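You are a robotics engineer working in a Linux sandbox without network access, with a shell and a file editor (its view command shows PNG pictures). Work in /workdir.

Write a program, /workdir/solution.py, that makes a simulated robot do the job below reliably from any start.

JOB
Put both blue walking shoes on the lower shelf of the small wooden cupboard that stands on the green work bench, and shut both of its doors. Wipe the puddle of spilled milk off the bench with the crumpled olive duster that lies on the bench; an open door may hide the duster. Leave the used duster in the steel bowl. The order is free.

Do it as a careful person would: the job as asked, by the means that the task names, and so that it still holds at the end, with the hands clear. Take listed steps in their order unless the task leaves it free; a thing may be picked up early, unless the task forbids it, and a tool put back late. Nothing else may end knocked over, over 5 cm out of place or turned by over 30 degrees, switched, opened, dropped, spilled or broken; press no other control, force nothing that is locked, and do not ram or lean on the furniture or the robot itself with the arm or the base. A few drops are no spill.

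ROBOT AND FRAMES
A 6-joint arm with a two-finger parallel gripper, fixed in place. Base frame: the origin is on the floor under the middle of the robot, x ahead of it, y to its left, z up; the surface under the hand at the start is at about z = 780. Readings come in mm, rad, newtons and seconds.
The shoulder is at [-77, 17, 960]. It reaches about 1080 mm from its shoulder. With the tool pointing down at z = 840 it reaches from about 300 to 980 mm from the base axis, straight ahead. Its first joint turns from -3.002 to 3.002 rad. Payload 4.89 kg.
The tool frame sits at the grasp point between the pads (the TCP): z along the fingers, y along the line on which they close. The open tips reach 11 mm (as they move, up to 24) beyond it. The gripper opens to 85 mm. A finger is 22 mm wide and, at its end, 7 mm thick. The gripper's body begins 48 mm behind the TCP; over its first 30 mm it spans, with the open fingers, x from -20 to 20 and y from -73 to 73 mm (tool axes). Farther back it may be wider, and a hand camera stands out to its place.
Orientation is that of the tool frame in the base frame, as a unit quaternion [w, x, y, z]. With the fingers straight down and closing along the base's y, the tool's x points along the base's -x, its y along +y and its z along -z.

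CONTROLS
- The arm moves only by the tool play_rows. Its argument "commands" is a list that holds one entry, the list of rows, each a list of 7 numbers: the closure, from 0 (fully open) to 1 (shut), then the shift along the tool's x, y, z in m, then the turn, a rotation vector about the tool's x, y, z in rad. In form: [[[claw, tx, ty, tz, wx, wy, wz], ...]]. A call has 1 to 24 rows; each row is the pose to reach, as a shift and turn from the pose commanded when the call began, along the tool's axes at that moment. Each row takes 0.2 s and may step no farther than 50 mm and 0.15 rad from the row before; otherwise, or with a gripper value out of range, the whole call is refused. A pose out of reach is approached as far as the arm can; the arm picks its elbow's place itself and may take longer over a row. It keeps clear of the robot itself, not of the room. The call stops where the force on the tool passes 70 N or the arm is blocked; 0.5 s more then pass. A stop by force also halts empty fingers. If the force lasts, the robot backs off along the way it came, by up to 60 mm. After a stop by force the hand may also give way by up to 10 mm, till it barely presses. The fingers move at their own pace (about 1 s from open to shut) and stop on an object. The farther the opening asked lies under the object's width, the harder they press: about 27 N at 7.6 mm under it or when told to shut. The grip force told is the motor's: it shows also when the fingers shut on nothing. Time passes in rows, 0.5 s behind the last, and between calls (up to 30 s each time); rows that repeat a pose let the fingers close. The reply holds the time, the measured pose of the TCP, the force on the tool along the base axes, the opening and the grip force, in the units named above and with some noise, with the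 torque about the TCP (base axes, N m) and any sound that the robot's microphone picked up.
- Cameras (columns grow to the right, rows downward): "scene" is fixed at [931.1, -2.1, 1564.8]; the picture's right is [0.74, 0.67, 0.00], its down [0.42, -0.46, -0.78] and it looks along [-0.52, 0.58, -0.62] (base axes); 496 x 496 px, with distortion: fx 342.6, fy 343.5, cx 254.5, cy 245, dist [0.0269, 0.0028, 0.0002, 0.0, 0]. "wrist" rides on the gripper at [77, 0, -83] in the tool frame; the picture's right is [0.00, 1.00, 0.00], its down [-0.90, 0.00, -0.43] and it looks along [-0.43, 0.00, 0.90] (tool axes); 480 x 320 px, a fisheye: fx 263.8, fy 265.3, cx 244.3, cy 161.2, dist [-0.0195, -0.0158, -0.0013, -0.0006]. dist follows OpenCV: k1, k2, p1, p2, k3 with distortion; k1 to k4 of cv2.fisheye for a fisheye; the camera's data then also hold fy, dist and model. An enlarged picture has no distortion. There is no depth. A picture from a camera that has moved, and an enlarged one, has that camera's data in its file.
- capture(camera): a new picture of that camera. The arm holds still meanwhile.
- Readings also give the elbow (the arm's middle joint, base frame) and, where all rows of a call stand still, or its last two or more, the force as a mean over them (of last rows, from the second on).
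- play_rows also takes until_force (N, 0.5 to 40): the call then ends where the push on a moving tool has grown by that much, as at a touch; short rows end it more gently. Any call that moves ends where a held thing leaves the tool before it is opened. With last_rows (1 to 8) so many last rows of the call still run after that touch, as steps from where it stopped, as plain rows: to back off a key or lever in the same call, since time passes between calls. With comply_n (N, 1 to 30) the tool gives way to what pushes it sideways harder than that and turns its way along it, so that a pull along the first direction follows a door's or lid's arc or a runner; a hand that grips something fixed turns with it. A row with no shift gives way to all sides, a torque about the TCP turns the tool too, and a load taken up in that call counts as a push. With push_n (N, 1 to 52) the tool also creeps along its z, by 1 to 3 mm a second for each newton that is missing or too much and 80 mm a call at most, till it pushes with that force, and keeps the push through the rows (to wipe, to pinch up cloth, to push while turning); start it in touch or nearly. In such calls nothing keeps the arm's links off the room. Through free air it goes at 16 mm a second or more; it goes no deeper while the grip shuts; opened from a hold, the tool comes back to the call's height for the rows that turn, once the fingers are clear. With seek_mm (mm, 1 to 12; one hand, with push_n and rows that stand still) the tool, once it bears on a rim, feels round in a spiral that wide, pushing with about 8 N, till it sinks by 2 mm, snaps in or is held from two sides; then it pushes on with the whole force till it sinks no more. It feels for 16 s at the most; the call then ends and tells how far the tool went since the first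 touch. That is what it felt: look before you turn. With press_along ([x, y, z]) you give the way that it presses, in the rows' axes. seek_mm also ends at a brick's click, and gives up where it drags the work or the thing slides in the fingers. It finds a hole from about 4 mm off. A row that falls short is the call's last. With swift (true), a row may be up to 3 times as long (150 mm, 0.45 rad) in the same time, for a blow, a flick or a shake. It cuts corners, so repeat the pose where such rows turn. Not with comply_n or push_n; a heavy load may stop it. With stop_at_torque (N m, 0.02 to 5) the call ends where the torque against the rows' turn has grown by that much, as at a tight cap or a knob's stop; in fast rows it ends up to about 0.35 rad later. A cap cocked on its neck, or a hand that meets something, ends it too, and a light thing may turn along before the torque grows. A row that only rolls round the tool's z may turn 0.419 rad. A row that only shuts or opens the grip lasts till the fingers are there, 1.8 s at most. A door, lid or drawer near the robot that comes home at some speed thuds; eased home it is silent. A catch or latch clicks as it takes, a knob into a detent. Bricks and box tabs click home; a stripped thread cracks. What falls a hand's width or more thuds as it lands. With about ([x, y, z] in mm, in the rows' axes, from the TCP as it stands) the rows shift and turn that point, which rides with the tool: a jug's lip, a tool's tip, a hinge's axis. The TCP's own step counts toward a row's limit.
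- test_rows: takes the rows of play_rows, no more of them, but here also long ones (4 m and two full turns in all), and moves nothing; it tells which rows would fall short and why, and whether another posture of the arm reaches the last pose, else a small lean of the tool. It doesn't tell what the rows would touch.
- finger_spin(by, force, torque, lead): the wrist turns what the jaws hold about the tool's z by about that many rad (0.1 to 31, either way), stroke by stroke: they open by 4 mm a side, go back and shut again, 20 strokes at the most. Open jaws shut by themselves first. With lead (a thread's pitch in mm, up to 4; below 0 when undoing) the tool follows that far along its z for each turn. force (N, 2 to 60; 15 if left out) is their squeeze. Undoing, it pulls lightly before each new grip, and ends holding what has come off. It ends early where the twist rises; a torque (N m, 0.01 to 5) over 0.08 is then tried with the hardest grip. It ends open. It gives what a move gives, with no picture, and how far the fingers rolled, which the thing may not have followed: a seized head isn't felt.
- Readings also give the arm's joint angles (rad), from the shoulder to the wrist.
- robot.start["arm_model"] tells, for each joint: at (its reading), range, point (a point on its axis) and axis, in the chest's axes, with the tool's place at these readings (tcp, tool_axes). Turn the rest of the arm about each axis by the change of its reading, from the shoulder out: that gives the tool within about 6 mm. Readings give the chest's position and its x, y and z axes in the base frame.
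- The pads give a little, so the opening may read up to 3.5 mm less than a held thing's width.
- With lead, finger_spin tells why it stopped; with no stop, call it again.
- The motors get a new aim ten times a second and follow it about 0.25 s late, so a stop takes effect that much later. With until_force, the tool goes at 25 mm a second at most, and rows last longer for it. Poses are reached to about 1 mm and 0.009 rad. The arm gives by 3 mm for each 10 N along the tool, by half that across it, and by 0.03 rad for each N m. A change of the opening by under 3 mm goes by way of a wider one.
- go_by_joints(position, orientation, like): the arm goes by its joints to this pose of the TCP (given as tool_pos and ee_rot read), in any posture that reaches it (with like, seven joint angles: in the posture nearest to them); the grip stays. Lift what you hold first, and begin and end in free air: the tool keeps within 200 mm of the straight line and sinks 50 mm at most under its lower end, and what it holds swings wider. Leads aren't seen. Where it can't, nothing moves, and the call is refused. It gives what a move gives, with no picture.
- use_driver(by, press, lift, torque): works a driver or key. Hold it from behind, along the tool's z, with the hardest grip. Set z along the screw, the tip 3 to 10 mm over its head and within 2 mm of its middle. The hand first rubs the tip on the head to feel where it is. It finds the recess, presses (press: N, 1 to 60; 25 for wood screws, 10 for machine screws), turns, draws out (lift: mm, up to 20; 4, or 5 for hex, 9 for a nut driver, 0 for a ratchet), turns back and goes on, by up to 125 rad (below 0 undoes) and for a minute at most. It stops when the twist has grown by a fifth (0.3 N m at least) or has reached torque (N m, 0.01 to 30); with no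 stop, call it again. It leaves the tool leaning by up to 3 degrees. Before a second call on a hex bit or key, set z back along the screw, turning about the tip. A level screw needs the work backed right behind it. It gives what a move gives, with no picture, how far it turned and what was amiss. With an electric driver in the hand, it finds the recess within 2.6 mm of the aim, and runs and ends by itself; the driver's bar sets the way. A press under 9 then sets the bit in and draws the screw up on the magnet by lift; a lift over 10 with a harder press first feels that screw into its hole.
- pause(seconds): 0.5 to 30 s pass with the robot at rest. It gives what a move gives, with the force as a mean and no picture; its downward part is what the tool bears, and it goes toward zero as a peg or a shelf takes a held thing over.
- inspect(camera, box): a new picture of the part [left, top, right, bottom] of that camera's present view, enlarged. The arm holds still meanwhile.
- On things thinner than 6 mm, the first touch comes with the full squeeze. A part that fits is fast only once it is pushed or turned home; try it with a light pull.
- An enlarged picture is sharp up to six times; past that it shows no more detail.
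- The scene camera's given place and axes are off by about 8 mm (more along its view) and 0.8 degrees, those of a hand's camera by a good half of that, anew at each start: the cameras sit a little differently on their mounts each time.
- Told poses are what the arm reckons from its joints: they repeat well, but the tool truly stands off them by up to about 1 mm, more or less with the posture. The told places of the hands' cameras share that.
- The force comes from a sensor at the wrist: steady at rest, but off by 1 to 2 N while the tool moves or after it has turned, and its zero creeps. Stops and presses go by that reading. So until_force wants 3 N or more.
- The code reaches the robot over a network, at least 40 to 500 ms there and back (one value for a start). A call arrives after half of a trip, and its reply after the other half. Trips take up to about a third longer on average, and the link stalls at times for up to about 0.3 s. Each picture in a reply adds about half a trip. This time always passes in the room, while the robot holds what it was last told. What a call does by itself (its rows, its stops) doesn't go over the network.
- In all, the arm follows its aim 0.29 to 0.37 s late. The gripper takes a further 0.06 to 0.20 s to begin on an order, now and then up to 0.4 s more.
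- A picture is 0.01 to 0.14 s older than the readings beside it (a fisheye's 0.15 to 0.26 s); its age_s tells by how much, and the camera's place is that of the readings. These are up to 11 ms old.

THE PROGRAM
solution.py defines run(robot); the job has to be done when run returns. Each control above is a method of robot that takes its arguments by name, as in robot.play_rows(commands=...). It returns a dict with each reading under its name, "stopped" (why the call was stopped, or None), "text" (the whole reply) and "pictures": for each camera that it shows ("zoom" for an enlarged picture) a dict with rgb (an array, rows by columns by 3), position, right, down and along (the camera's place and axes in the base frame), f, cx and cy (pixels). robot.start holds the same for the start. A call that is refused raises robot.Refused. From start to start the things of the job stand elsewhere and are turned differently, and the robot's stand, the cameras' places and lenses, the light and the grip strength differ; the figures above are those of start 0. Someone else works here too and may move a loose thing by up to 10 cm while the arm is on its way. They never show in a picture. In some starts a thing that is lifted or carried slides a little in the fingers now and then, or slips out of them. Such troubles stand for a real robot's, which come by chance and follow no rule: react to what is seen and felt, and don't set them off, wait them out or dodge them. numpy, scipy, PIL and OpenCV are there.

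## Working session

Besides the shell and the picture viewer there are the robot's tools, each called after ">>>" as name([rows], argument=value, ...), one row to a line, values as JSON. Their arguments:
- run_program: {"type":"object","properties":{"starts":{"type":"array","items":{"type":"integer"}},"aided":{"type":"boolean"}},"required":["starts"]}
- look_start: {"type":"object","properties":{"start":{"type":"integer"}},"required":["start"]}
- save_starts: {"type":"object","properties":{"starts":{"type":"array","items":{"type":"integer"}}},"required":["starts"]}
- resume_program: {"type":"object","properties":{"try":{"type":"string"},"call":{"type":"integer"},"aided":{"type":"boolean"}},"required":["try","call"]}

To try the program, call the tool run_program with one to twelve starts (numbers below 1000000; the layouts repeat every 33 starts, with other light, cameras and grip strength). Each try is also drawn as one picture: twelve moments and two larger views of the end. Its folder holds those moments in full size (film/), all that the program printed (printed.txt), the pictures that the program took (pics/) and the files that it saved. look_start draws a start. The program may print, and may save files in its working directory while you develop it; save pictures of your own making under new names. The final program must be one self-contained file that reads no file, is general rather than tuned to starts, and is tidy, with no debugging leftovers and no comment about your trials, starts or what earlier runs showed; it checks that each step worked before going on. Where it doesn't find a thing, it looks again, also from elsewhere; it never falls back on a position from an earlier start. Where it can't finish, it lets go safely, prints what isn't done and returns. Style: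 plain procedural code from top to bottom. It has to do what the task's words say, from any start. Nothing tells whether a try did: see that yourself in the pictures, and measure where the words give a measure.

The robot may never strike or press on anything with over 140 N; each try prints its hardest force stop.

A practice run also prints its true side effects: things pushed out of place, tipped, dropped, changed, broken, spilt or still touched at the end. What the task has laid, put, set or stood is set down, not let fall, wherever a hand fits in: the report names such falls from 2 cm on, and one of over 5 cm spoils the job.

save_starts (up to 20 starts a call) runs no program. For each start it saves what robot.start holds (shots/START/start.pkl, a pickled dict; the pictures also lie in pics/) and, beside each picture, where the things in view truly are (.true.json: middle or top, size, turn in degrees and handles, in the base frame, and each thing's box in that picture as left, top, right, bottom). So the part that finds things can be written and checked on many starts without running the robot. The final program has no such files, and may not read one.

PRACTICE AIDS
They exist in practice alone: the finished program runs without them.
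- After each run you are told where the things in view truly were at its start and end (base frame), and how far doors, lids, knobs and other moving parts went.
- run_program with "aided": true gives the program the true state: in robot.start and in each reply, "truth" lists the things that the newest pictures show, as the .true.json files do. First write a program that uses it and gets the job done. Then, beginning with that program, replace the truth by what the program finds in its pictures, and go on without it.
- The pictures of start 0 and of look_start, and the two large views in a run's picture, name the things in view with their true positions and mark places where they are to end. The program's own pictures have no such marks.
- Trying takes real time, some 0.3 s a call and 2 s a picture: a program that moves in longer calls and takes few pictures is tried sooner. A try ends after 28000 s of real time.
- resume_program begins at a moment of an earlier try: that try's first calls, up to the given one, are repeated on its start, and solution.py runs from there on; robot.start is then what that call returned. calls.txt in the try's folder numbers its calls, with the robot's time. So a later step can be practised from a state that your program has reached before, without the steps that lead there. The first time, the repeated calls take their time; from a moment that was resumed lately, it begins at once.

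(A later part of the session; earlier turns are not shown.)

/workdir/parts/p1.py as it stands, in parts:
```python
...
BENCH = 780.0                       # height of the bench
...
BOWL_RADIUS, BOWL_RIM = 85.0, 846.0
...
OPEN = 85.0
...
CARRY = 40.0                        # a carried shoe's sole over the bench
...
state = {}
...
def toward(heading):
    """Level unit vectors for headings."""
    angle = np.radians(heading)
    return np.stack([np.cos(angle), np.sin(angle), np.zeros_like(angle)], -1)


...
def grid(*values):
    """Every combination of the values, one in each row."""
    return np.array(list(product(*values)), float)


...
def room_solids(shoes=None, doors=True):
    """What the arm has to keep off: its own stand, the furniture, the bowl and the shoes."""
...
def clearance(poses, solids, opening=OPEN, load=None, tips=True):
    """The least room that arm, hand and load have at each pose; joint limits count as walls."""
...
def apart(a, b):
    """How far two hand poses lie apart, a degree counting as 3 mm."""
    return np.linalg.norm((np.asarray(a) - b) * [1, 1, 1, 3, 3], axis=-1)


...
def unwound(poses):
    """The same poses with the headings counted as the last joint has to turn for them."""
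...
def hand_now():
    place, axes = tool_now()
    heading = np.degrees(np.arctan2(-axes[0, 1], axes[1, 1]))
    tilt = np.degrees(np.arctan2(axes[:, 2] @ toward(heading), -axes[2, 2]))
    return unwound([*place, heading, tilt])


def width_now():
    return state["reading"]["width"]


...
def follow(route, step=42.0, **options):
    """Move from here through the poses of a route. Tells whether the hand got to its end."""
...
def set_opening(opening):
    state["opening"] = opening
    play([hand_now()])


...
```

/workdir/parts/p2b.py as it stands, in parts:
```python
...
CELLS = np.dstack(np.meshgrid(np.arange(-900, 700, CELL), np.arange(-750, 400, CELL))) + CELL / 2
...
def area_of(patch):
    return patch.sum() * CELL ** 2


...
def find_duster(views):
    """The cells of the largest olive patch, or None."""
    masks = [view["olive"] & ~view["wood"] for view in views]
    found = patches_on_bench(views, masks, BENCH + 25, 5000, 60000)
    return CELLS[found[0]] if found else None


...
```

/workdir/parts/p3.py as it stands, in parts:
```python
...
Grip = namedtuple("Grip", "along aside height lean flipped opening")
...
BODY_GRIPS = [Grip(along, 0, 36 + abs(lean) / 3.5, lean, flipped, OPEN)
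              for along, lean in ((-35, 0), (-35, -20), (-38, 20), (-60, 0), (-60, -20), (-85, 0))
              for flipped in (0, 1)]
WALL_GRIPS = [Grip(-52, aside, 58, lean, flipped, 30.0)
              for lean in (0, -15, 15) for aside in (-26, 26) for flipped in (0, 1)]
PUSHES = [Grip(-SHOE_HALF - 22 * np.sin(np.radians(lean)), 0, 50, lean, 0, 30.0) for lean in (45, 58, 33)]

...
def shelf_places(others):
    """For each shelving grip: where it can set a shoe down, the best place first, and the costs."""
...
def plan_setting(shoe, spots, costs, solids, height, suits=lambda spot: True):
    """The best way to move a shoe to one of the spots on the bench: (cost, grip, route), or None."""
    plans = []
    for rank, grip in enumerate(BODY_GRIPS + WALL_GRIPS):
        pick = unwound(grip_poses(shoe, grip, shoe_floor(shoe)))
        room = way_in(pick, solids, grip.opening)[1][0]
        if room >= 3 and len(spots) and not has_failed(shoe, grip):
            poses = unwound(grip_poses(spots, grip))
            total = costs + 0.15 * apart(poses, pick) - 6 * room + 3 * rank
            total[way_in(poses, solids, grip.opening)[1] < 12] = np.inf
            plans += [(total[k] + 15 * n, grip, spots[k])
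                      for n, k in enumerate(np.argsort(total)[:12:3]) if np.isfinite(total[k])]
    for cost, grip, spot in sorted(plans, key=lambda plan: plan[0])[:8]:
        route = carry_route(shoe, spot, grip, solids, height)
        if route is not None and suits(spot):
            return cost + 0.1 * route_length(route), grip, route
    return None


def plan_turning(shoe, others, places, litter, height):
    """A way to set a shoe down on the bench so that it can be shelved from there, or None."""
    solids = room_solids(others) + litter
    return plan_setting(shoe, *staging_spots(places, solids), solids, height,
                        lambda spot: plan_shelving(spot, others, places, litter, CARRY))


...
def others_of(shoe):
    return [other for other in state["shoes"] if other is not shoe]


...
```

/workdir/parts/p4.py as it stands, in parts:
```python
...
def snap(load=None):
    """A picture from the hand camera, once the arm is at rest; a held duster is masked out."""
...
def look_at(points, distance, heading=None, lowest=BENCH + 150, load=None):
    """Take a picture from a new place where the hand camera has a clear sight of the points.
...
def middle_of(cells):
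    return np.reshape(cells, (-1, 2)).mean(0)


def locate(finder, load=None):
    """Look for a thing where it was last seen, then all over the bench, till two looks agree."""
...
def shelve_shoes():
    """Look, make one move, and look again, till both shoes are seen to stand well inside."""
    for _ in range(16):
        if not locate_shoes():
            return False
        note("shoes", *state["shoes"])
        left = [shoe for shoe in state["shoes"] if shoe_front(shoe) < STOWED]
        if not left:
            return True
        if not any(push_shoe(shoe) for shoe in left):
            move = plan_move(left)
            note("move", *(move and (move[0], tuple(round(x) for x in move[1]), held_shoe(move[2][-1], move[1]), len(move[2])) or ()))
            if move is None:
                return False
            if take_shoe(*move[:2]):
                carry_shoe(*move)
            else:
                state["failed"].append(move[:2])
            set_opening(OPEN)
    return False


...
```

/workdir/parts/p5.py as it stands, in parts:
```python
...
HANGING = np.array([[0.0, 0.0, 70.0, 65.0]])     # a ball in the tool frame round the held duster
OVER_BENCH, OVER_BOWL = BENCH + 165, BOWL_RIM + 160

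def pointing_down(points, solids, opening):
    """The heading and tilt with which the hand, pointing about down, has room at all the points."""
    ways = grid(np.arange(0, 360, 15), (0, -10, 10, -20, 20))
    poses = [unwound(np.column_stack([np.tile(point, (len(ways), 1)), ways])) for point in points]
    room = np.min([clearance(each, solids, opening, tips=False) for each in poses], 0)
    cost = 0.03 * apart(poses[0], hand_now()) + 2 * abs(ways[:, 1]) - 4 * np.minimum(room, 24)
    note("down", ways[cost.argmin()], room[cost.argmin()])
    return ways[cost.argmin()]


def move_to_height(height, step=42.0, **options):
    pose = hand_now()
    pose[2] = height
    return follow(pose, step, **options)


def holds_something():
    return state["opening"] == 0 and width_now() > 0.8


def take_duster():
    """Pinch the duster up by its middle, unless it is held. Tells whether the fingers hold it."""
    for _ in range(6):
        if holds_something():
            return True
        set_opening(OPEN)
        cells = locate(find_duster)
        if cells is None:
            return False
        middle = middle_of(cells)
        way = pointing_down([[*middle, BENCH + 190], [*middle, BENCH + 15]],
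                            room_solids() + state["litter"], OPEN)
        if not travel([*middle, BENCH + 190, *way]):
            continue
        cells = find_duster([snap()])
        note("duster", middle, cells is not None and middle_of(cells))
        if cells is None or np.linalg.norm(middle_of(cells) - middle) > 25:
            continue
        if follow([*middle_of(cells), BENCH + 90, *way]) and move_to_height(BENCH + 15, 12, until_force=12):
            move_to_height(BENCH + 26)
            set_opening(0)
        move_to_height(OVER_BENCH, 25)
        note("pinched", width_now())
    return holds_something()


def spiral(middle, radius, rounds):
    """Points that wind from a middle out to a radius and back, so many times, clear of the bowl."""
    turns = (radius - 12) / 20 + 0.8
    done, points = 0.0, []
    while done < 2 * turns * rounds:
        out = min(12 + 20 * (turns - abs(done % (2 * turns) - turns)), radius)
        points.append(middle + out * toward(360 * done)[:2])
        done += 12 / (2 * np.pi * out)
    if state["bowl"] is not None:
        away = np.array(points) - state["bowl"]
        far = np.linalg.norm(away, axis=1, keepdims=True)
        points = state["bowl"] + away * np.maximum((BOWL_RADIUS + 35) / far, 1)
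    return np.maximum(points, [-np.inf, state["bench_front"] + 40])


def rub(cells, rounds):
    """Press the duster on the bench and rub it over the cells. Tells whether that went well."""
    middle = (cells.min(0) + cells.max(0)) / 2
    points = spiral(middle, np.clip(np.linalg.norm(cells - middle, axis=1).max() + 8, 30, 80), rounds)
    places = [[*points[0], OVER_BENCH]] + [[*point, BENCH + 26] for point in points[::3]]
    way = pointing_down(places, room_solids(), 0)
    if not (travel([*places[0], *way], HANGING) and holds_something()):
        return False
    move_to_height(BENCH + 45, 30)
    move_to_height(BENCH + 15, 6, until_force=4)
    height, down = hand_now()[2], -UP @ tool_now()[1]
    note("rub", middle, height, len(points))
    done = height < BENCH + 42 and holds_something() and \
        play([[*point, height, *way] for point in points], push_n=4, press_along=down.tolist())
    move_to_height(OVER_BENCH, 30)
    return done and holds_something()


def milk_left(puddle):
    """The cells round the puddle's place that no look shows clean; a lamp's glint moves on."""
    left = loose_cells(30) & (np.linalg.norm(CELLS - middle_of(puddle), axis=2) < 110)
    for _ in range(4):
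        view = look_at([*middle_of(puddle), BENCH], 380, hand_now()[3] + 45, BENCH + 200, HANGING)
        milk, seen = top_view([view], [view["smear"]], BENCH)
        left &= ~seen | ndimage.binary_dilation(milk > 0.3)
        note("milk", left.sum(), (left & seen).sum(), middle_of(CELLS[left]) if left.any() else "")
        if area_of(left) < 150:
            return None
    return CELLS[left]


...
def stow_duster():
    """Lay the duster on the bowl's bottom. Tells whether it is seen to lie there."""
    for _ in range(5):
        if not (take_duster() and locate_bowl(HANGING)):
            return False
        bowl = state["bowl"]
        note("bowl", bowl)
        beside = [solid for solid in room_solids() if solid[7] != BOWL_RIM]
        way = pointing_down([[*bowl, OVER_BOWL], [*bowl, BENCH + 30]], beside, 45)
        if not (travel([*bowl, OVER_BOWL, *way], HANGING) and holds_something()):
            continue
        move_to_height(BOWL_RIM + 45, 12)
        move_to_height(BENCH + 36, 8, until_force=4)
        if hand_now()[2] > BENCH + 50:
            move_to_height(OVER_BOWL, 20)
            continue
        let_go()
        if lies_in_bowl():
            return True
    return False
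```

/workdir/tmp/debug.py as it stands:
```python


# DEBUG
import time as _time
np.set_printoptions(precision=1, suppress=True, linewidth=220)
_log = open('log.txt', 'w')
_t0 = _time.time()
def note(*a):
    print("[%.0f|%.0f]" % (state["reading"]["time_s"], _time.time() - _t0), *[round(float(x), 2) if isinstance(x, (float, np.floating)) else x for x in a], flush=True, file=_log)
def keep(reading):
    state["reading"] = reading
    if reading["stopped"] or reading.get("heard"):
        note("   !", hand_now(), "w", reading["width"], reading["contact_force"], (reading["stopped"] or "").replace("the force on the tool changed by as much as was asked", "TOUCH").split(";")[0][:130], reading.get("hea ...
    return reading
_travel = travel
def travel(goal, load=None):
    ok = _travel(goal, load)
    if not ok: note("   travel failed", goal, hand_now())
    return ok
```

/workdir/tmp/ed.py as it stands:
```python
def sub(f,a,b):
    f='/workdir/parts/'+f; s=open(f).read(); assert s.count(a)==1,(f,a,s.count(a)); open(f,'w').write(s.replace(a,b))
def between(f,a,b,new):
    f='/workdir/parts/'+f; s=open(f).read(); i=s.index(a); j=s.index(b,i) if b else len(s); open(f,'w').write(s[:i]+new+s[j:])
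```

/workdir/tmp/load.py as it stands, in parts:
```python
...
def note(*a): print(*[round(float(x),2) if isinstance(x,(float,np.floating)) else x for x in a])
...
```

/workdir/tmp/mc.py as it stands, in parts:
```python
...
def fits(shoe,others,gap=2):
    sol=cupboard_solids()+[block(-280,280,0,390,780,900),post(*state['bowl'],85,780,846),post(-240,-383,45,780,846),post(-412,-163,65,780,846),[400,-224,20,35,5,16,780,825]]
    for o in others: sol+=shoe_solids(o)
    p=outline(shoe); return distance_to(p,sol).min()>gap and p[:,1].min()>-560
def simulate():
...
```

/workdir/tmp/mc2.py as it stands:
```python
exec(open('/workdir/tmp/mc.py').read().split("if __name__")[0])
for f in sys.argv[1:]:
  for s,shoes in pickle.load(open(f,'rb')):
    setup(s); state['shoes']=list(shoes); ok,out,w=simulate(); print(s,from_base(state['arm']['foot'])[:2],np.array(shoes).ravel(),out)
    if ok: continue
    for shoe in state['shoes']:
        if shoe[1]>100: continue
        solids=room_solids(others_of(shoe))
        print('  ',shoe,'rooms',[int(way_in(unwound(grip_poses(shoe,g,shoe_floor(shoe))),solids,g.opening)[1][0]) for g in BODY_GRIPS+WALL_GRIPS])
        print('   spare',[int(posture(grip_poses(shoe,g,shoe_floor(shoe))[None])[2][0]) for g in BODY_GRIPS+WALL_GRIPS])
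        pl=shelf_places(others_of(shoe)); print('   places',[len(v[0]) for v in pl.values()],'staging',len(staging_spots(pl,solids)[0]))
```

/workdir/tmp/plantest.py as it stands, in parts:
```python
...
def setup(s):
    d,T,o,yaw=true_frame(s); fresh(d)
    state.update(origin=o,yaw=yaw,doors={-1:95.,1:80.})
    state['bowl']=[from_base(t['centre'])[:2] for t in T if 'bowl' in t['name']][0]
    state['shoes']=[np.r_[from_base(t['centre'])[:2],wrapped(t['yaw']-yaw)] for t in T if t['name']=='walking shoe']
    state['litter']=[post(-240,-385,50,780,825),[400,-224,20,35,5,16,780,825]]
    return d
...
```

```bash
cd /workdir && sed -i "1s/.*/exec(open('\/workdir\/tmp\/mc.py').read().rsplit('\\\\nif __name__',1)[0])/" tmp/mc2.py && head -1 tmp/mc2.py && python3 tmp/mc2.py tmp/fails0.pkl
```

```text
exec(open('/workdir/tmp/mc.py').read().rsplit('\nif __name__',1)[0])
31 [-587. -831.] [ -92. -154. -146.  139. -203.  -85.]  | [ -92. -154. -146.]->[-100. -160.  150.] z40 | [-100. -160.  150.]->[-130.   77.   90.] z40 FAIL
   [ 139. -203.  -85.] rooms [-274, -274, -42, -42, -536, -536, -335, -335, -98, -98, -397, -397, -251, -251, -413, -413, -50, -50, -220, -220, -457, -457, -610, -610]
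   spare [-59, -59, -10, -10, -117, -117, -75, -75, -24, -24, -90, -90, -52, -52, -93, -93, -12, -12, -55, -55, -95, -95, -134, -134]
   places [86, 46, 13] staging 365
1 [-587. -832.] [ -34. -388.   24.  291. -394. -114.]  | [ -34. -388.   24.]->[-130.   77.   90.] z40 FAIL
   [ 291. -394. -114.] rooms [-382, -382, -90, -90, -713, -713, -461, -461, -167, -167, -540, -540, -390, -390, -515, -515, -144, -144, -277, -277, -644, -644, -761, -761]
   spare [-87, -87, -22, -22, -161, -161, -107, -107, -41, -41, -127, -127, -87, -87, -119, -119, -36, -36, -69, -69, -142, -142, -172, -172]
   places [89, 46, 13] staging 365
```

```bash
cd /workdir && cat > tmp/mc3.py <<'E'
exec(open('/workdir/tmp/mc.py').read().rsplit('\nif __name__',1)[0])
seed=int(sys.argv[1]); rng=np.random.default_rng(seed); fails=[]; n=0
for s in map(int,sys.argv[3:]):
  for it in range(int(sys.argv[2])):
    setup(s); shoes=list(state['shoes'])
    for _ in range(200):
        k=int(rng.integers(2)); sh=shoes[k]+np.r_[rng.uniform(50,100)*toward(rng.uniform(0,360))[:2],rng.normal(0,8)]
        if fits(sh,[shoes[1-k]]): shoes[k]=sh; break
    state['shoes']=list(shoes); ok,out,worst=simulate(); n+=1
    if not ok or 'z55' in out or 'z100' in out: print(s,np.array(shoes).ravel(),out,f'{worst:.0f}s',flush=True)
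    if not ok: fails.append((s,shoes))
print('n',n,'fails',len(fails)); pickle.dump(fails,open(f'/workdir/tmp/fails{seed}.pkl','wb'))
E
export OMP_NUM_THREADS=1 OPENBLAS_NUM_THREADS=1; (timeout 570 python3 tmp/mc3.py 10 16 0 1 4 12 31 > tmp/mc0.txt & timeout 570 python3 tmp/mc3.py 11 3 2 3 5 6 7 8 9 10 11 13 14 15 16 17 18 19 20 21 22 23 24 25 26 27 28 29 30 32 > tmp/mc1.txt; wait); cat tmp/mc0.txt tmp/mc1.txt | cut -c1-220
```

```text
1 [ -67. -435.   73.  391. -396.   18.]  | [ -67. -435.   73.]->[-130.   77.   90.] z40 FAIL 3s
1 [ -67. -435.   73.  369. -357.   28.]  | [ -67. -435.   73.]->[-130.   77.   90.] z40 FAIL 3s
1 [ -67. -435.   73.  383. -391.   16.]  | [ -67. -435.   73.]->[-130.   77.   90.] z40 FAIL 3s
n 80 fails 3
n 84 fails 0
```

```bash
cd /workdir && cat > tmp/e.py <<'E'
exec(open('/workdir/tmp/ed.py').read())
sub('p3.py','''PUSHES = ''','''FAR_GRIPS = [Grip(-55, 0, 46, 40, 0, OPEN), Grip(-35, 0, 50, -34, 1, OPEN)]
PUSHES = ''')
sub('p3.py','enumerate(BODY_GRIPS + WALL_GRIPS)','enumerate(BODY_GRIPS + WALL_GRIPS + FAR_GRIPS)')
E
python3 tmp/e.py; sed -i 's/BODY_GRIPS+WALL_GRIPS/FAR_GRIPS/g' tmp/mc2.py; python3 tmp/mc2.py tmp/fails0.pkl tmp/fails10.pkl | cut -c1-250
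```

```text
31 [-587. -831.] [ -92. -154. -146.  139. -203.  -85.]  | [ -92. -154. -146.]->[-100. -160.  150.] z40 | [-100. -160.  150.]->[-130.   77.   90.] z40 | [ 139. -203.  -85.]->[ -60. -160.  120.] z40 | [ -60. -160.  120.]->[-25.  40.  83.] z40
1 [-587. -832.] [ -34. -388.   24.  291. -394. -114.]  | [ -34. -388.   24.]->[-130.   77.   90.] z40 | [ 291. -394. -114.]->[ -20. -200.  120.] z40 | [ -20. -200.  120.]->[-25.  40.  83.] z40
1 [-587. -832.] [ -67. -435.   73.  391. -396.   18.]  | [ -67. -435.   73.]->[-130.   77.   90.] z40 | [ 391. -396.   18.]->[  20. -160.   90.] z40 | [  20. -160.   90.]->[-25.  40.  83.] z40
1 [-587. -832.] [ -67. -435.   73.  369. -357.   28.]  | [ -67. -435.   73.]->[-130.   77.   90.] z40 | [ 369. -357.   28.]->[  20. -160.   90.] z40 | [  20. -160.   90.]->[-25.  40.  83.] z40
1 [-587. -832.] [ -67. -435.   73.  383. -391.   16.]  | [ -67. -435.   73.]->[-130.   77.   90.] z40 | [ 383. -391.   16.]->[  20. -160.   90.] z40 | [  20. -160.   90.]->[-25.  40.  83.] z40
```

```bash
cd /workdir && cat > tmp/e.py <<'E'
exec(open('/workdir/tmp/ed.py').read())
sub('p3.py','[Grip(-55, 0, 46, 40, 0, OPEN), Grip(-35, 0, 50, -34, 1, OPEN)]','[Grip(-52, 0, 51, 38, 0, OPEN), Grip(-35, 0, 51, -33, 0, OPEN)]')
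sub('p4.py','for _ in range(16):','for _ in range(24):')
between('p5.py','def pointing_down','def move_to_height','''def pointing_down(points, solids, opening):
    """The heading and tilt with which the hand, about upright, has room at all the points; or None."""
    ways = grid(np.arange(0, 360, 15), (0, -10, 10, -20, 20))
    poses = [unwound(np.column_stack([np.tile(point, (len(ways), 1)), ways])) for point in points]
    room = np.min([clearance(each, solids, opening, tips=False) for each in poses], 0)
    cost = 0.03 * apart(poses[0], hand_now()) + 2 * abs(ways[:, 1]) - 4 * np.minimum(room, 24)
    note("down", ways[cost.argmin()], room[cost.argmin()])
    return ways[np.where(room > 0, cost, np.inf).argmin()] if room.max() > 0 else None


''')
between('p5.py','def take_duster','def spiral','''def pinch_place(cells):
    """The middle of the duster's cells, or the cell nearest to it that leaves room beside the bowl."""
    cost = np.linalg.norm(cells - middle_of(cells), axis=1)
    if state["bowl"] is not None:
        cost += 10 * np.maximum(BOWL_RADIUS + 45 - np.linalg.norm(cells - state["bowl"], axis=1), 0)
    return cells[cost.argmin()]


def take_duster():
    """Pinch the duster up, unless it is held. Tells whether the fingers hold it."""
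    for _ in range(6):
        if holds_something():
            return True
        set_opening(OPEN)
        cells = locate(find_duster)
        if cells is None:
            return False
        place = pinch_place(cells)
        points = [[*place, BENCH + 190], [*place, BENCH + 15]]
        way = pointing_down(points, room_solids() + state["litter"], OPEN)
        way = pointing_down(points, room_solids(), OPEN) if way is None else way
        if way is None or not travel([*points[0], *way]):
            continue
        cells = find_duster([snap()])
        note("duster", place, cells is not None and pinch_place(cells))
        if cells is None or np.linalg.norm(pinch_place(cells) - place) > 25:
            continue
        if follow([*pinch_place(cells), BENCH + 90, *way]) and \\
                move_to_height(BENCH + 15, 12, until_force=12):
            move_to_height(BENCH + 26)
            set_opening(0)
        move_to_height(OVER_BENCH, 25)
        note("pinched", width_now())
    return holds_something()


''')
sub('p5.py','''    if not (travel([*places[0], *way], HANGING) and holds_something()):
        return False''','''    if way is None or not (travel([*places[0], *way], HANGING) and holds_something()):
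        return False''')
sub('p5.py','''        if not (travel([*bowl, OVER_BOWL, *way], HANGING) and holds_something()):''','''        if way is None or not (travel([*bowl, OVER_BOWL, *way], HANGING) and holds_something()):''')
sub('p5.py','''        if area_of(left) < 150:
            return None
    return CELLS[left]
''','''        if not left.any():
            break
    return CELLS[left]
''')
sub('p5.py','''    for _ in range(6):
        if not take_duster():
            return False
        if rub(milk, 2 if milk is puddle else 1):
            milk = milk_left(puddle)
            if milk is None:
                return True
''','''    for attempt in range(6):
        if not take_duster():
            return False
        if rub(milk, 2 if milk is puddle else 1):
            milk = milk_left(puddle)
            if len(milk) <= 2 * attempt:
                return True
''')
E
python3 tmp/e.py; python3 tmp/mc2.py tmp/fails0.pkl tmp/fails10.pkl | cut -c1-250; python3 tmp/plantest.py $(seq 0 32) > tmp/plan2.txt; grep -c FAIL tmp/plan2.txt; grep " 51\. " tmp/plan2.txt; cat tmp/build.sh
```

```text
31 [-587. -831.] [ -92. -154. -146.  139. -203.  -85.]  | [ -92. -154. -146.]->[-100. -160.  150.] z40 | [-100. -160.  150.]->[-130.   77.   90.] z40 | [ 139. -203.  -85.]->[ -20. -280.    0.] z40 | [ -20. -280.    0.]->[-25.  40.  83.] z40
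1 [-587. -832.] [ -34. -388.   24.  291. -394. -114.]  | [ -34. -388.   24.]->[-130.   77.   90.] z40 | [ 291. -394. -114.]->[ -20. -280.    0.] z40 | [ -20. -280.    0.]->[-25.  40.  83.] z40
1 [-587. -832.] [ -67. -435.   73.  391. -396.   18.]  | [ -67. -435.   73.]->[-130.   77.   90.] z40 | [ 391. -396.   18.]->[  20. -160.   90.] z40 | [  20. -160.   90.]->[-25.  40.  83.] z40
1 [-587. -832.] [ -67. -435.   73.  369. -357.   28.]  | [ -67. -435.   73.]->[-130.   77.   90.] z40 | [ 369. -357.   28.]->[  20. -160.   90.] z40 | [  20. -160.   90.]->[-25.  40.  83.] z40
1 [-587. -832.] [ -67. -435.   73.  383. -391.   16.]  | [ -67. -435.   73.]->[-130.   77.   90.] z40 | [ 383. -391.   16.]->[  20. -160.   90.] z40 | [  20. -160.   90.]->[-25.  40.  83.] z40
0
#!/bin/bash
# build.sh [extra files]: debug build
cd /workdir; cat parts/p*.py tmp/debug.py "$@" > solution.py; python3 -c "import ast;ast.parse(open('solution.py').read())" && wc -l solution.py
```

```bash
cd /workdir && python3 - <<'E' > tmp/scen.py
exec(open('/workdir/tmp/plantest.py').read().split("if __name__")[0])
names={3:'far0',18:'far1',7:'drop_way',13:'drop_look',6:'bowl60',14:'bowl100',2:'drop_rim',22:'slip_mid',29:'slip_edge',12:'drop_rim2'}
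d={}
for s,n in names.items():
    setup(s); d[n]=[*state['origin'][:2].round().tolist(),*state['bowl'].round().tolist()]
print('_S=',d)
print('''
_once=set()
def _scen():
    if "scen" not in state:
        state["scen"]=min(_S,key=lambda n:np.linalg.norm(np.r_[state["origin"][:2],state["bowl"]]-_S[n])); note("SCEN",state["scen"])
    return state["scen"]
def _first(name):
    if _scen()==name and name not in _once:
        _once.add(name); note("TRIGGER",name); return True
    return False
def _drop():
    set_opening(OPEN); set_opening(0)
_plan_move=plan_move
def plan_move(shoes):
    global BODY_GRIPS,WALL_GRIPS,FAR_GRIPS
    for k in (0,1):
        if _first("far%d"%k):
            keepg=BODY_GRIPS,WALL_GRIPS,FAR_GRIPS
            BODY_GRIPS,WALL_GRIPS,FAR_GRIPS=[],[],[FAR_GRIPS[k]]
            plans=[(plan_turning(s,others_of(s),shelf_places(others_of(s)),state["litter"],CARRY),s) for s in shoes]
            BODY_GRIPS,WALL_GRIPS,FAR_GRIPS=keepg
            for p,s in plans:
                if p: return (s,*p[1:])
            note("no far plan")
    return _plan_move(shoes)
_carry=carry_shoe
def carry_shoe(shoe,grip,route):
    global follow
    mid,edge=_first("slip_mid"),_first("slip_edge")
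    real=follow
    def hooked(pose,step=42.0,**o):
        global follow
        if step==24 and (mid or np.allclose(pose,route[-1])):
            follow=real
            here=hand_now(); goal=unwound(pose); real(here+(goal-here)*(0.5 if mid else 1-70/apart(goal,here)),24); _drop()
            return False
        return real(pose,step,**o)
    if mid or edge: follow=hooked
    _carry(shoe,grip,route); follow=real
_spiral=spiral
def spiral(m,r,n): return _spiral(m,r,n)[:8]
_rub=rub
def rub(cells,rounds):
    if _first("drop_way"):
        follow((hand_now()*[.5,.5,1,1,1]+np.r_[middle_of(cells)*.5,0,0,0])); _drop()
    if _scen().startswith(("far","slip")): return True
    return _rub(cells,rounds)
def milk_left(puddle):
    look_at([*middle_of(puddle), BENCH], 380, hand_now()[3] + 45, BENCH + 200, HANGING)
    if _first("drop_look"): _drop()
    return np.zeros((0,2))
_locate_bowl=locate_bowl
def locate_bowl(load=None):
    ok=_locate_bowl(load)
    if load is not None:
        for name,off in (("bowl60",[45,40]),("bowl100",[90,45])):
            if _first(name): state["bowl"]=state["bowl"]+off
        for name,off in (("drop_rim",[65,30]),("drop_rim2",[95,20])):
            if _first(name):
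                travel([*(state["bowl"]+off),OVER_BOWL,hand_now()[3],0],HANGING); _drop()
    return ok
''')
E
bash tmp/build.sh tmp/scen.py; head -c 600 tmp/scen.py
```

```text
1612 solution.py
_S= {'far0': [924.0, -80.0, -504.0, -471.0], 'far1': [597.0, -568.0, -532.0, -441.0], 'drop_way': [710.0, 597.0, -562.0, -402.0], 'drop_look': [526.0, -780.0, -585.0, -447.0], 'bowl60': [874.0, -230.0, -589.0, -443.0], 'bowl100': [924.0, -130.0, -627.0, -376.0], 'drop_rim': [526.0, -780.0, -563.0, -459.0], 'slip_mid': [639.0, 597.0, -472.0, -435.0], 'slip_edge': [974.0, -30.0, -446.0, -412.0], 'drop_rim2': [1063.0, 173.0, -625.0, -444.0]}

_once=set()
def _scen():
    if "scen" not in state:
        state["scen"]=min(_S,key=lambda n:np.linalg.norm(np.r_[state["origin"][:2],state["bowl"]]-_S[n]
```

>>> run_program(starts=[3,18,7,13,6,14,2,22,29,12])

```text
start 3: the program ran to its end; ended at 385 s after 141 calls; force stops 0; side effects: bench rag was laid on the spill, not wiped over it; picture: runs/016_start3/film.png
truly, at the start (base frame, mm): walking shoe middle [585.0, -29.0, 819.0], turned -22.0 degrees; small cupboard lower shelf top [1125.0, -80.0, 798.0], turned -90.0 degrees; walking shoe middle [537.0, -319.0, 819.0], turned -22.0 degrees; left small cupboard door middle [794.0, 202.0, 1002.0], turned to 95.0 degrees (shut 0.0, open 112.0); right small cupboard door middle [795.0, -327.0, 1002.0], turned to 80.0 degrees (shut 0.0, open 112.0); olive duster middle [756.0, 334.0, 793.0], its own corners [[818.0, 396.0, 781.0], [699.0, 375.0, 782.0], [699.0, 305.0, 782.0], [820.0, 299.0, 782.0]], 36% lying open; steel water bowl middle [453.0, 424.0, 813.0], turned -79.0 degrees
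truly, at the end (base frame, mm): left small cupboard door middle [924.0, 59.0, 1002.0], turned to -0.0 degrees (shut 0.0, open 112.0); right small cupboard door middle [924.0, -219.0, 1002.0], turned to -0.0 degrees (shut 0.0, open 112.0); olive duster middle [454.0, 422.0, 805.0], its own corners [[476.0, 440.0, 790.0], [435.0, 464.0, 788.0], [460.0, 386.0, 788.0], [503.0, 466.0, 805.0]], 21% lying open; steel water bowl middle [453.0, 424.0, 813.0], turned -79.0 degrees; tie of the olive duster middle [493.0, 455.0, 799.0]; school shoe middle [771.0, 475.0, 815.0], turned 4.0 degrees; school shoe middle [769.0, 585.0, 815.0], turned 4.0 degrees
truly, parts that move: left small cupboard door turns from 0 (shut) to 112 (open) degrees: 95 at the start, -0 to 95 on the way, -0 at the end; right small cupboard door turns from 0 (shut) to 112 (open) degrees: 80 at the start, 0 to 80 on the way, -0 at the end; middle bench drawer slides from 0 (shut) to 330 (open) mm: 0 at the start, 0 to 0 on the way, 0 at the end; right bench drawer slides from 0 (shut) to 330 (open) mm: 0 at the start, 0 to 0 on the way, 0 at the end; surface cleaner bottle trigger turns from 0 (shut) to 20 (open) degrees: -0 at the start, -0 to -0 on the way, -0 at the end

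start 18: the program ran to its end; ended at 354 s after 151 calls; force stops 0; side effects: bench rag was laid on the spill, not wiped over it; picture: runs/016_start18/film.png
truly, at the start (base frame, mm): walking shoe middle [403.0, -262.0, 819.0], turned -45.0 degrees; small cupboard lower shelf top [739.0, -710.0, 798.0], turned -135.0 degrees; walking shoe middle [253.0, -348.0, 819.0], turned 167.0 degrees; left small cupboard door middle [704.0, -277.0, 1002.0], turned to 95.0 degrees (shut 0.0, open 112.0); right small cupboard door middle [331.0, -652.0, 1002.0], turned to 80.0 degrees (shut 0.0, open 112.0); olive duster middle [771.0, -157.0, 793.0], its own corners [[858.0, -157.0, 781.0], [760.0, -88.0, 782.0], [709.0, -137.0, 782.0], [791.0, -227.0, 782.0]], 36% lying open; steel water bowl middle [662.0, 120.0, 813.0], turned -22.0 degrees
truly, at the end (base frame, mm): left small cupboard door middle [695.0, -470.0, 1002.0], turned to -0.0 degrees (shut 0.0, open 112.0); right small cupboard door middle [498.0, -667.0, 1002.0], turned to -0.0 degrees (shut 0.0, open 112.0); olive duster middle [663.0, 111.0, 805.0], its own corners [[739.0, 110.0, 842.0], [661.0, 146.0, 788.0], [594.0, 104.0, 815.0], [683.0, 87.0, 788.0]], 29% lying open; steel water bowl middle [662.0, 120.0, 813.0], turned -22.0 degrees; school shoe middle [881.0, -67.0, 815.0], turned -41.0 degrees; school shoe middle [957.0, 11.0, 815.0], turned -41.0 degrees; dark shoe brush middle [891.0, -283.0, 799.0], turned -129.0 degrees
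truly, parts that move: left small cupboard door turns from 0 (shut) to 112 (open) degrees: 95 at the start, -0 to 95 on the way, -0 at the end; right small cupboard door turns from 0 (shut) to 112 (open) degrees: 80 at the start, -0 to 80 on the way, -0 at the end; middle bench drawer slides from 0 (shut) to 330 (open) mm: 0 at the start, 0 to 0 on the way, 0 at the end; right bench drawer slides from 0 (shut) to 330 (open) mm: 0 at the start, 0 to 0 on the way, 0 at the end; surface cleaner bottle trigger turns from 0 (shut) to 20 (open) degrees: -0 at the start, -0 to -0 on the way, -0 at the end; left bench drawer slides from 0 (shut) to 330 (open) mm: 0 at the start, 0 to 0 on the way, 0 at the end

start 7: the program ran to its end; ended at 378 s after 174 calls; force stops 0; side effects: bench rag was laid on the spill, not wiped over it; picture: runs/016_start7/film.png
truly, at the start (base frame, mm): walking shoe middle [500.0, 537.0, 819.0], turned -106.0 degrees; small cupboard lower shelf top [852.0, 739.0, 798.0], turned -45.0 degrees; walking shoe middle [498.0, 177.0, 819.0], turned -9.0 degrees; left small cupboard door middle [419.0, 704.0, 1002.0], turned to 95.0 degrees (shut 0.0, open 112.0); right small cupboard door middle [794.0, 331.0, 1002.0], turned to 80.0 degrees (shut 0.0, open 112.0); olive duster middle [298.0, 771.0, 793.0], its own corners [[298.0, 858.0, 781.0], [230.0, 759.0, 782.0], [279.0, 709.0, 782.0], [369.0, 791.0, 782.0]], 36% lying open; steel water bowl middle [28.0, 710.0, 813.0], turned -5.0 degrees; sole brush middle [834.0, 156.0, 797.0], turned -25.0 degrees
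truly, at the end (base frame, mm): left small cupboard door middle [611.0, 695.0, 1002.0], turned to -0.0 degrees (shut 0.0, open 112.0); right small cupboard door middle [808.0, 498.0, 1002.0], turned to -0.0 degrees (shut 0.0, open 112.0); olive duster middle [27.0, 717.0, 806.0], its own corners [[16.0, 755.0, 789.0], [3.0, 726.0, 795.0], [24.0, 673.0, 788.0], [55.0, 688.0, 788.0]], 21% lying open; steel water bowl middle [28.0, 710.0, 813.0], turned -5.0 degrees; school shoe middle [209.0, 881.0, 815.0], turned 49.0 degrees; school shoe middle [130.0, 957.0, 815.0], turned 49.0 degrees
truly, parts that move: left small cupboard door turns from 0 (shut) to 112 (open) degrees: 95 at the start, -0 to 95 on the way, -0 at the end; right small cupboard door turns from 0 (shut) to 112 (open) degrees: 80 at the start, 0 to 80 on the way, -0 at the end; middle bench drawer slides from 0 (shut) to 330 (open) mm: 0 at the start, 0 to 0 on the way, 0 at the end; right bench drawer slides from 0 (shut) to 330 (open) mm: 0 at the start, 0 to 0 on the way, 0 at the end; surface cleaner bottle trigger turns from 0 (shut) to 20 (open) degrees: -0 at the start, -0 to -0 on the way, -0 at the end; left bench drawer slides from 0 (shut) to 330 (open) mm: 0 at the start, 0 to 0 on the way, 0 at the end

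start 13: the program ran to its end; ended at 390 s after 165 calls; force stops 0; side effects: bench rag was laid on the spill, not wiped over it; picture: runs/016_start13/film.png
truly, at the start (base frame, mm): walking shoe middle [489.0, -620.0, 819.0], turned -33.0 degrees; small cupboard lower shelf top [668.0, -923.0, 798.0], turned -135.0 degrees; walking shoe middle [177.0, -473.0, 819.0], turned 16.0 degrees; left small cupboard door middle [633.0, -489.0, 1002.0], turned to 95.0 degrees (shut 0.0, open 112.0); right small cupboard door middle [260.0, -864.0, 1002.0], turned to 80.0 degrees (shut 0.0, open 112.0); olive duster middle [700.0, -369.0, 793.0], its own corners [[788.0, -369.0, 781.0], [689.0, -300.0, 782.0], [639.0, -349.0, 782.0], [720.0, -439.0, 782.0]], 36% lying open; steel water bowl middle [625.0, -51.0, 813.0], turned 106.0 degrees
truly, at the end (base frame, mm): left small cupboard door middle [624.0, -682.0, 1002.0], turned to -0.0 degrees (shut 0.0, open 112.0); right small cupboard door middle [428.0, -879.0, 1002.0], turned to -0.0 degrees (shut 0.0, open 112.0); olive duster middle [617.0, -55.0, 804.0], its own corners [[652.0, -70.0, 796.0], [601.0, -26.0, 788.0], [578.0, -49.0, 788.0], [617.0, -82.0, 788.0]], 19% lying open; steel water bowl middle [625.0, -51.0, 813.0], turned 106.0 degrees; tie of the olive duster middle [660.0, -88.0, 801.0]; school shoe middle [887.0, -201.0, 815.0], turned -41.0 degrees; school shoe middle [810.0, -280.0, 815.0], turned -41.0 degrees; flat sandal middle [998.0, -96.0, 807.0], turned -57.0 degrees
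truly, parts that move: left small cupboard door turns from 0 (shut) to 112 (open) degrees: 95 at the start, -0 to 95 on the way, -0 at the end; right small cupboard door turns from 0 (shut) to 112 (open) degrees: 80 at the start, 0 to 80 on the way, -0 at the end; middle bench drawer slides from 0 (shut) to 330 (open) mm: 0 at the start, 0 to 0 on the way, 0 at the end; surface cleaner bottle trigger turns from 0 (shut) to 20 (open) degrees: -0 at the start, -0 to -0 on the way, -0 at the end; left bench drawer slides from 0 (shut) to 330 (open) mm: 0 at the start, 0 to 0 on the way, 0 at the end

start 6: the program ran to its end; ended at 352 s after 146 calls; force stops 0; side effects: bench rag was laid on the spill, not wiped over it; picture: runs/016_start6/film.png
truly, at the start (base frame, mm): walking shoe middle [608.0, -107.0, 819.0], turned -177.0 degrees; small cupboard lower shelf top [1075.0, -230.0, 798.0], turned -90.0 degrees; walking shoe middle [439.0, -319.0, 819.0], turned -23.0 degrees; left small cupboard door middle [744.0, 52.0, 1002.0], turned to 95.0 degrees (shut 0.0, open 112.0); right small cupboard door middle [745.0, -477.0, 1002.0], turned to 80.0 degrees (shut 0.0, open 112.0); olive duster middle [706.0, 184.0, 793.0], its own corners [[768.0, 246.0, 781.0], [649.0, 225.0, 782.0], [649.0, 155.0, 782.0], [770.0, 149.0, 782.0]], 36% lying open; steel water bowl middle [431.0, 359.0, 813.0], turned 49.0 degrees
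truly, at the end (base frame, mm): left small cupboard door middle [874.0, -91.0, 1002.0], turned to -0.0 degrees (shut 0.0, open 112.0); right small cupboard door middle [874.0, -369.0, 1002.0], turned to -0.0 degrees (shut 0.0, open 112.0); olive duster middle [419.0, 364.0, 807.0], its own corners [[434.0, 368.0, 788.0], [381.0, 360.0, 793.0], [394.0, 321.0, 793.0], [455.0, 365.0, 792.0]], 18% lying open; steel water bowl middle [432.0, 356.0, 813.0], turned 51.0 degrees; school shoe middle [719.0, 435.0, 815.0], turned 4.0 degrees; school shoe middle [721.0, 325.0, 815.0], turned 4.0 degrees
truly, parts that move: left small cupboard door turns from 0 (shut) to 112 (open) degrees: 95 at the start, -0 to 95 on the way, -0 at the end; right small cupboard door turns from 0 (shut) to 112 (open) degrees: 80 at the start, 0 to 80 on the way, -0 at the end; middle bench drawer slides from 0 (shut) to 330 (open) mm: 0 at the start, 0 to 0 on the way, 0 at the end; right bench drawer slides from 0 (shut) to 330 (open) mm: 0 at the start, 0 to 0 on the way, 0 at the end; left bench drawer slides from 0 (shut) to 330 (open) mm: 0 at the start, 0 to 0 on the way, 0 at the end

start 14: the program ran to its end; ended at 358 s after 154 calls; force stops 0; side effects: bench rag was laid on the spill, not wiped over it; picture: runs/016_start14/film.png
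truly, at the start (base frame, mm): walking shoe middle [527.0, -33.0, 819.0], turned 7.0 degrees; small cupboard lower shelf top [1125.0, -130.0, 798.0], turned -90.0 degrees; walking shoe middle [596.0, -282.0, 819.0], turned 25.0 degrees; left small cupboard door middle [794.0, 152.0, 1002.0], turned to 95.0 degrees (shut 0.0, open 112.0); right small cupboard door middle [795.0, -377.0, 1002.0], turned to 80.0 degrees (shut 0.0, open 112.0); olive duster middle [756.0, 284.0, 793.0], its own corners [[818.0, 346.0, 781.0], [699.0, 325.0, 782.0], [699.0, 255.0, 782.0], [820.0, 249.0, 782.0]], 36% lying open; steel water bowl middle [548.0, 497.0, 813.0], turned 176.0 degrees
truly, at the end (base frame, mm): left small cupboard door middle [924.0, 9.0, 1002.0], turned to -0.0 degrees (shut 0.0, open 112.0); right small cupboard door middle [924.0, -269.0, 1002.0], turned to -0.0 degrees (shut 0.0, open 112.0); olive duster middle [541.0, 497.0, 804.0], its own corners [[562.0, 496.0, 792.0], [500.0, 489.0, 788.0], [509.0, 486.0, 790.0], [573.0, 522.0, 792.0]], 26% lying open; steel water bowl middle [547.0, 499.0, 813.0], turned 176.0 degrees; school shoe middle [771.0, 425.0, 815.0], turned 4.0 degrees; school shoe middle [769.0, 535.0, 815.0], turned 4.0 degrees; flat sandal middle [774.0, 687.0, 807.0], turned -12.0 degrees; dark shoe brush middle [930.0, 280.0, 799.0], turned -84.0 degrees
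truly, parts that move: left small cupboard door turns from 0 (shut) to 112 (open) degrees: 95 at the start, -0 to 95 on the way, -0 at the end; right small cupboard door turns from 0 (shut) to 112 (open) degrees: 80 at the start, 0 to 80 on the way, -0 at the end; right bench drawer slides from 0 (shut) to 330 (open) mm: 0 at the start, 0 to 0 on the way, 0 at the end; middle bench drawer slides from 0 (shut) to 330 (open) mm: 0 at the start, 0 to 0 on the way, 0 at the end; left bench drawer slides from 0 (shut) to 330 (open) mm: 0 at the start, 0 to 0 on the way, 0 at the end

start 2: the program ran to its end; ended at 360 s after 175 calls; force stops 0; side effects: bench rag was laid on the spill, not wiped over it; picture: runs/016_start2/film.png
truly, at the start (base frame, mm): walking shoe middle [392.0, -671.0, 819.0], turned 140.0 degrees; small cupboard lower shelf top [668.0, -923.0, 798.0], turned -135.0 degrees; walking shoe middle [58.0, -715.0, 819.0], turned 48.0 degrees; left small cupboard door middle [633.0, -489.0, 1002.0], turned to 95.0 degrees (shut 0.0, open 112.0); right small cupboard door middle [260.0, -864.0, 1002.0], turned to 80.0 degrees (shut 0.0, open 112.0); olive duster middle [700.0, -369.0, 793.0], its own corners [[788.0, -369.0, 781.0], [689.0, -300.0, 782.0], [639.0, -349.0, 782.0], [720.0, -439.0, 782.0]], 36% lying open; steel water bowl middle [601.0, -58.0, 813.0], turned 53.0 degrees
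truly, at the end (base frame, mm): left small cupboard door middle [624.0, -682.0, 1002.0], turned to -0.0 degrees (shut 0.0, open 112.0); right small cupboard door middle [428.0, -879.0, 1002.0], turned to -0.0 degrees (shut 0.0, open 112.0); olive duster middle [566.0, -122.0, 835.0], its own corners [[586.0, -110.0, 795.0], [527.0, -105.0, 843.0], [563.0, -158.0, 781.0], [618.0, -135.0, 842.0]], 20% lying open; steel water bowl middle [601.0, -58.0, 813.0], turned 53.0 degrees
truly, parts that move: left small cupboard door turns from 0 (shut) to 112 (open) degrees: 95 at the start, -0 to 95 on the way, -0 at the end; right small cupboard door turns from 0 (shut) to 112 (open) degrees: 80 at the start, 0 to 80 on the way, -0 at the end; surface cleaner bottle trigger turns from 0 (shut) to 20 (open) degrees: -0 at the start, -0 to -0 on the way, -0 at the end
Not done: leaving the duster in the bowl

start 22: the program ran to its end; ended at 381 s after 149 calls; force stops 0; side effects: bench rag was laid on the spill, not wiped over it; picture: runs/016_start22/film.png
truly, at the start (base frame, mm): walking shoe middle [397.0, 468.0, 819.0], turned -156.0 degrees; small cupboard lower shelf top [781.0, 739.0, 798.0], turned -45.0 degrees; walking shoe middle [408.0, 191.0, 819.0], turned 74.0 degrees; left small cupboard door middle [348.0, 704.0, 1002.0], turned to 95.0 degrees (shut 0.0, open 112.0); right small cupboard door middle [723.0, 331.0, 1002.0], turned to 80.0 degrees (shut 0.0, open 112.0); olive duster middle [228.0, 771.0, 793.0], its own corners [[228.0, 858.0, 781.0], [159.0, 759.0, 782.0], [208.0, 709.0, 782.0], [298.0, 791.0, 782.0]], 36% lying open; steel water bowl middle [-2.0, 623.0, 813.0], turned 30.0 degrees
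truly, at the end (base frame, mm): left small cupboard door middle [541.0, 695.0, 1002.0], turned to -0.0 degrees (shut 0.0, open 112.0); right small cupboard door middle [737.0, 498.0, 1002.0], turned to -0.0 degrees (shut 0.0, open 112.0); olive duster middle [-4.0, 618.0, 803.0], its own corners [[-12.0, 657.0, 788.0], [-48.0, 598.0, 795.0], [6.0, 560.0, 803.0], [-2.0, 658.0, 795.0]], 29% lying open; steel water bowl middle [-2.0, 623.0, 813.0], turned 30.0 degrees; school shoe middle [138.0, 881.0, 815.0], turned 49.0 degrees; school shoe middle [60.0, 957.0, 815.0], turned 49.0 degrees; dark shoe brush middle [354.0, 891.0, 799.0], turned -39.0 degrees
truly, parts that move: left small cupboard door turns from 0 (shut) to 112 (open) degrees: 95 at the start, -0 to 95 on the way, -0 at the end; right small cupboard door turns from 0 (shut) to 112 (open) degrees: 80 at the start, -0 to 80 on the way, -0 at the end; middle bench drawer slides from 0 (shut) to 330 (open) mm: 0 at the start, 0 to 0 on the way, 0 at the end; right bench drawer slides from 0 (shut) to 330 (open) mm: 0 at the start, 0 to 0 on the way, 0 at the end; surface cleaner bottle trigger turns from 0 (shut) to 20 (open) degrees: -0 at the start, -0 to -0 on the way, -0 at the end

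start 29: the program ran to its end; ended at 302 s after 129 calls; force stops 0; side effects: bench rag was laid on the spill, not wiped over it; picture: runs/016_start29/film.png
truly, at the start (base frame, mm): walking shoe middle [823.0, -60.0, 819.0], turned -29.0 degrees; small cupboard lower shelf top [1175.0, -30.0, 798.0], turned -90.0 degrees; walking shoe middle [579.0, -315.0, 819.0], turned -89.0 degrees; left small cupboard door middle [844.0, 252.0, 1002.0], turned to 95.0 degrees (shut 0.0, open 112.0); right small cupboard door middle [845.0, -277.0, 1002.0], turned to 80.0 degrees (shut 0.0, open 112.0); olive duster middle [806.0, 384.0, 793.0], its own corners [[868.0, 446.0, 781.0], [749.0, 425.0, 782.0], [749.0, 355.0, 782.0], [870.0, 349.0, 782.0]], 36% lying open; steel water bowl middle [562.0, 416.0, 813.0], turned 19.0 degrees
truly, at the end (base frame, mm): left small cupboard door middle [974.0, 109.0, 1002.0], turned to -0.0 degrees (shut 0.0, open 112.0); right small cupboard door middle [974.0, -169.0, 1002.0], turned to -0.0 degrees (shut 0.0, open 112.0); olive duster middle [557.0, 421.0, 806.0], its own corners [[571.0, 429.0, 791.0], [512.0, 406.0, 792.0], [539.0, 391.0, 788.0], [602.0, 457.0, 797.0]], 20% lying open; steel water bowl middle [562.0, 416.0, 813.0], turned 19.0 degrees; school shoe middle [821.0, 525.0, 815.0], turned 4.0 degrees
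truly, parts that move: left small cupboard door turns from 0 (shut) to 112 (open) degrees: 95 at the start, -0 to 95 on the way, -0 at the end; right small cupboard door turns from 0 (shut) to 112 (open) degrees: 80 at the start, 0 to 80 on the way, -0 at the end; right bench drawer slides from 0 (shut) to 330 (open) mm: 0 at the start, 0 to 0 on the way, 0 at the end; middle bench drawer slides from 0 (shut) to 330 (open) mm: 0 at the start, 0 to 0 on the way, 0 at the end; surface cleaner bottle trigger turns from 0 (shut) to 20 (open) degrees: -0 at the start, -0 to -0 on the way, -0 at the end; left bench drawer slides from 0 (shut) to 330 (open) mm: 0 at the start, 0 to 0 on the way, 0 at the end

start 12: the program ran to its end; ended at 343 s after 160 calls; force stops 0; side effects: bench rag was laid on the spill, not wiped over it; picture: runs/016_start12/film.png
truly, at the start (base frame, mm): walking shoe middle [863.0, 153.0, 819.0], turned 13.0 degrees; small cupboard lower shelf top [1205.0, 315.0, 798.0], turned -45.0 degrees; walking shoe middle [806.0, -55.0, 819.0], turned -44.0 degrees; left small cupboard door middle [772.0, 280.0, 1002.0], turned to 95.0 degrees (shut 0.0, open 112.0); right small cupboard door middle [1147.0, -93.0, 1002.0], turned to 80.0 degrees (shut 0.0, open 112.0); olive duster middle [652.0, 347.0, 793.0], its own corners [[652.0, 434.0, 781.0], [583.0, 335.0, 782.0], [632.0, 285.0, 782.0], [722.0, 367.0, 782.0]], 36% lying open; steel water bowl middle [307.0, 301.0, 813.0], turned 135.0 degrees
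truly, at the end (base frame, mm): left small cupboard door middle [965.0, 271.0, 1002.0], turned to -0.0 degrees (shut 0.0, open 112.0); right small cupboard door middle [1162.0, 75.0, 1002.0], turned to -0.0 degrees (shut 0.0, open 112.0); olive duster middle [298.0, 308.0, 805.0], its own corners [[281.0, 303.0, 802.0], [291.0, 285.0, 788.0], [354.0, 255.0, 803.0], [300.0, 315.0, 788.0]], 24% lying open; steel water bowl middle [307.0, 301.0, 813.0], turned 135.0 degrees; school shoe middle [562.0, 457.0, 815.0], turned 49.0 degrees; school shoe middle [484.0, 533.0, 815.0], turned 49.0 degrees; flat sandal middle [379.0, 644.0, 807.0], turned 33.0 degrees
truly, parts that move: left small cupboard door turns from 0 (shut) to 112 (open) degrees: 95 at the start, -0 to 95 on the way, -0 at the end; right small cupboard door turns from 0 (shut) to 112 (open) degrees: 80 at the start, -0 to 80 on the way, -0 at the end; middle bench drawer slides from 0 (shut) to 330 (open) mm: 0 at the start, 0 to 0 on the way, 0 at the end; right bench drawer slides from 0 (shut) to 330 (open) mm: 0 at the start, 0 to 0 on the way, 0 at the end; surface cleaner bottle trigger turns from 0 (shut) to 20 (open) degrees: -0 at the start, -0 to -0 on the way, -0 at the end; left bench drawer slides from 0 (shut) to 330 (open) mm: 0 at the start, 0 to 0 on the way, 0 at the end
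```

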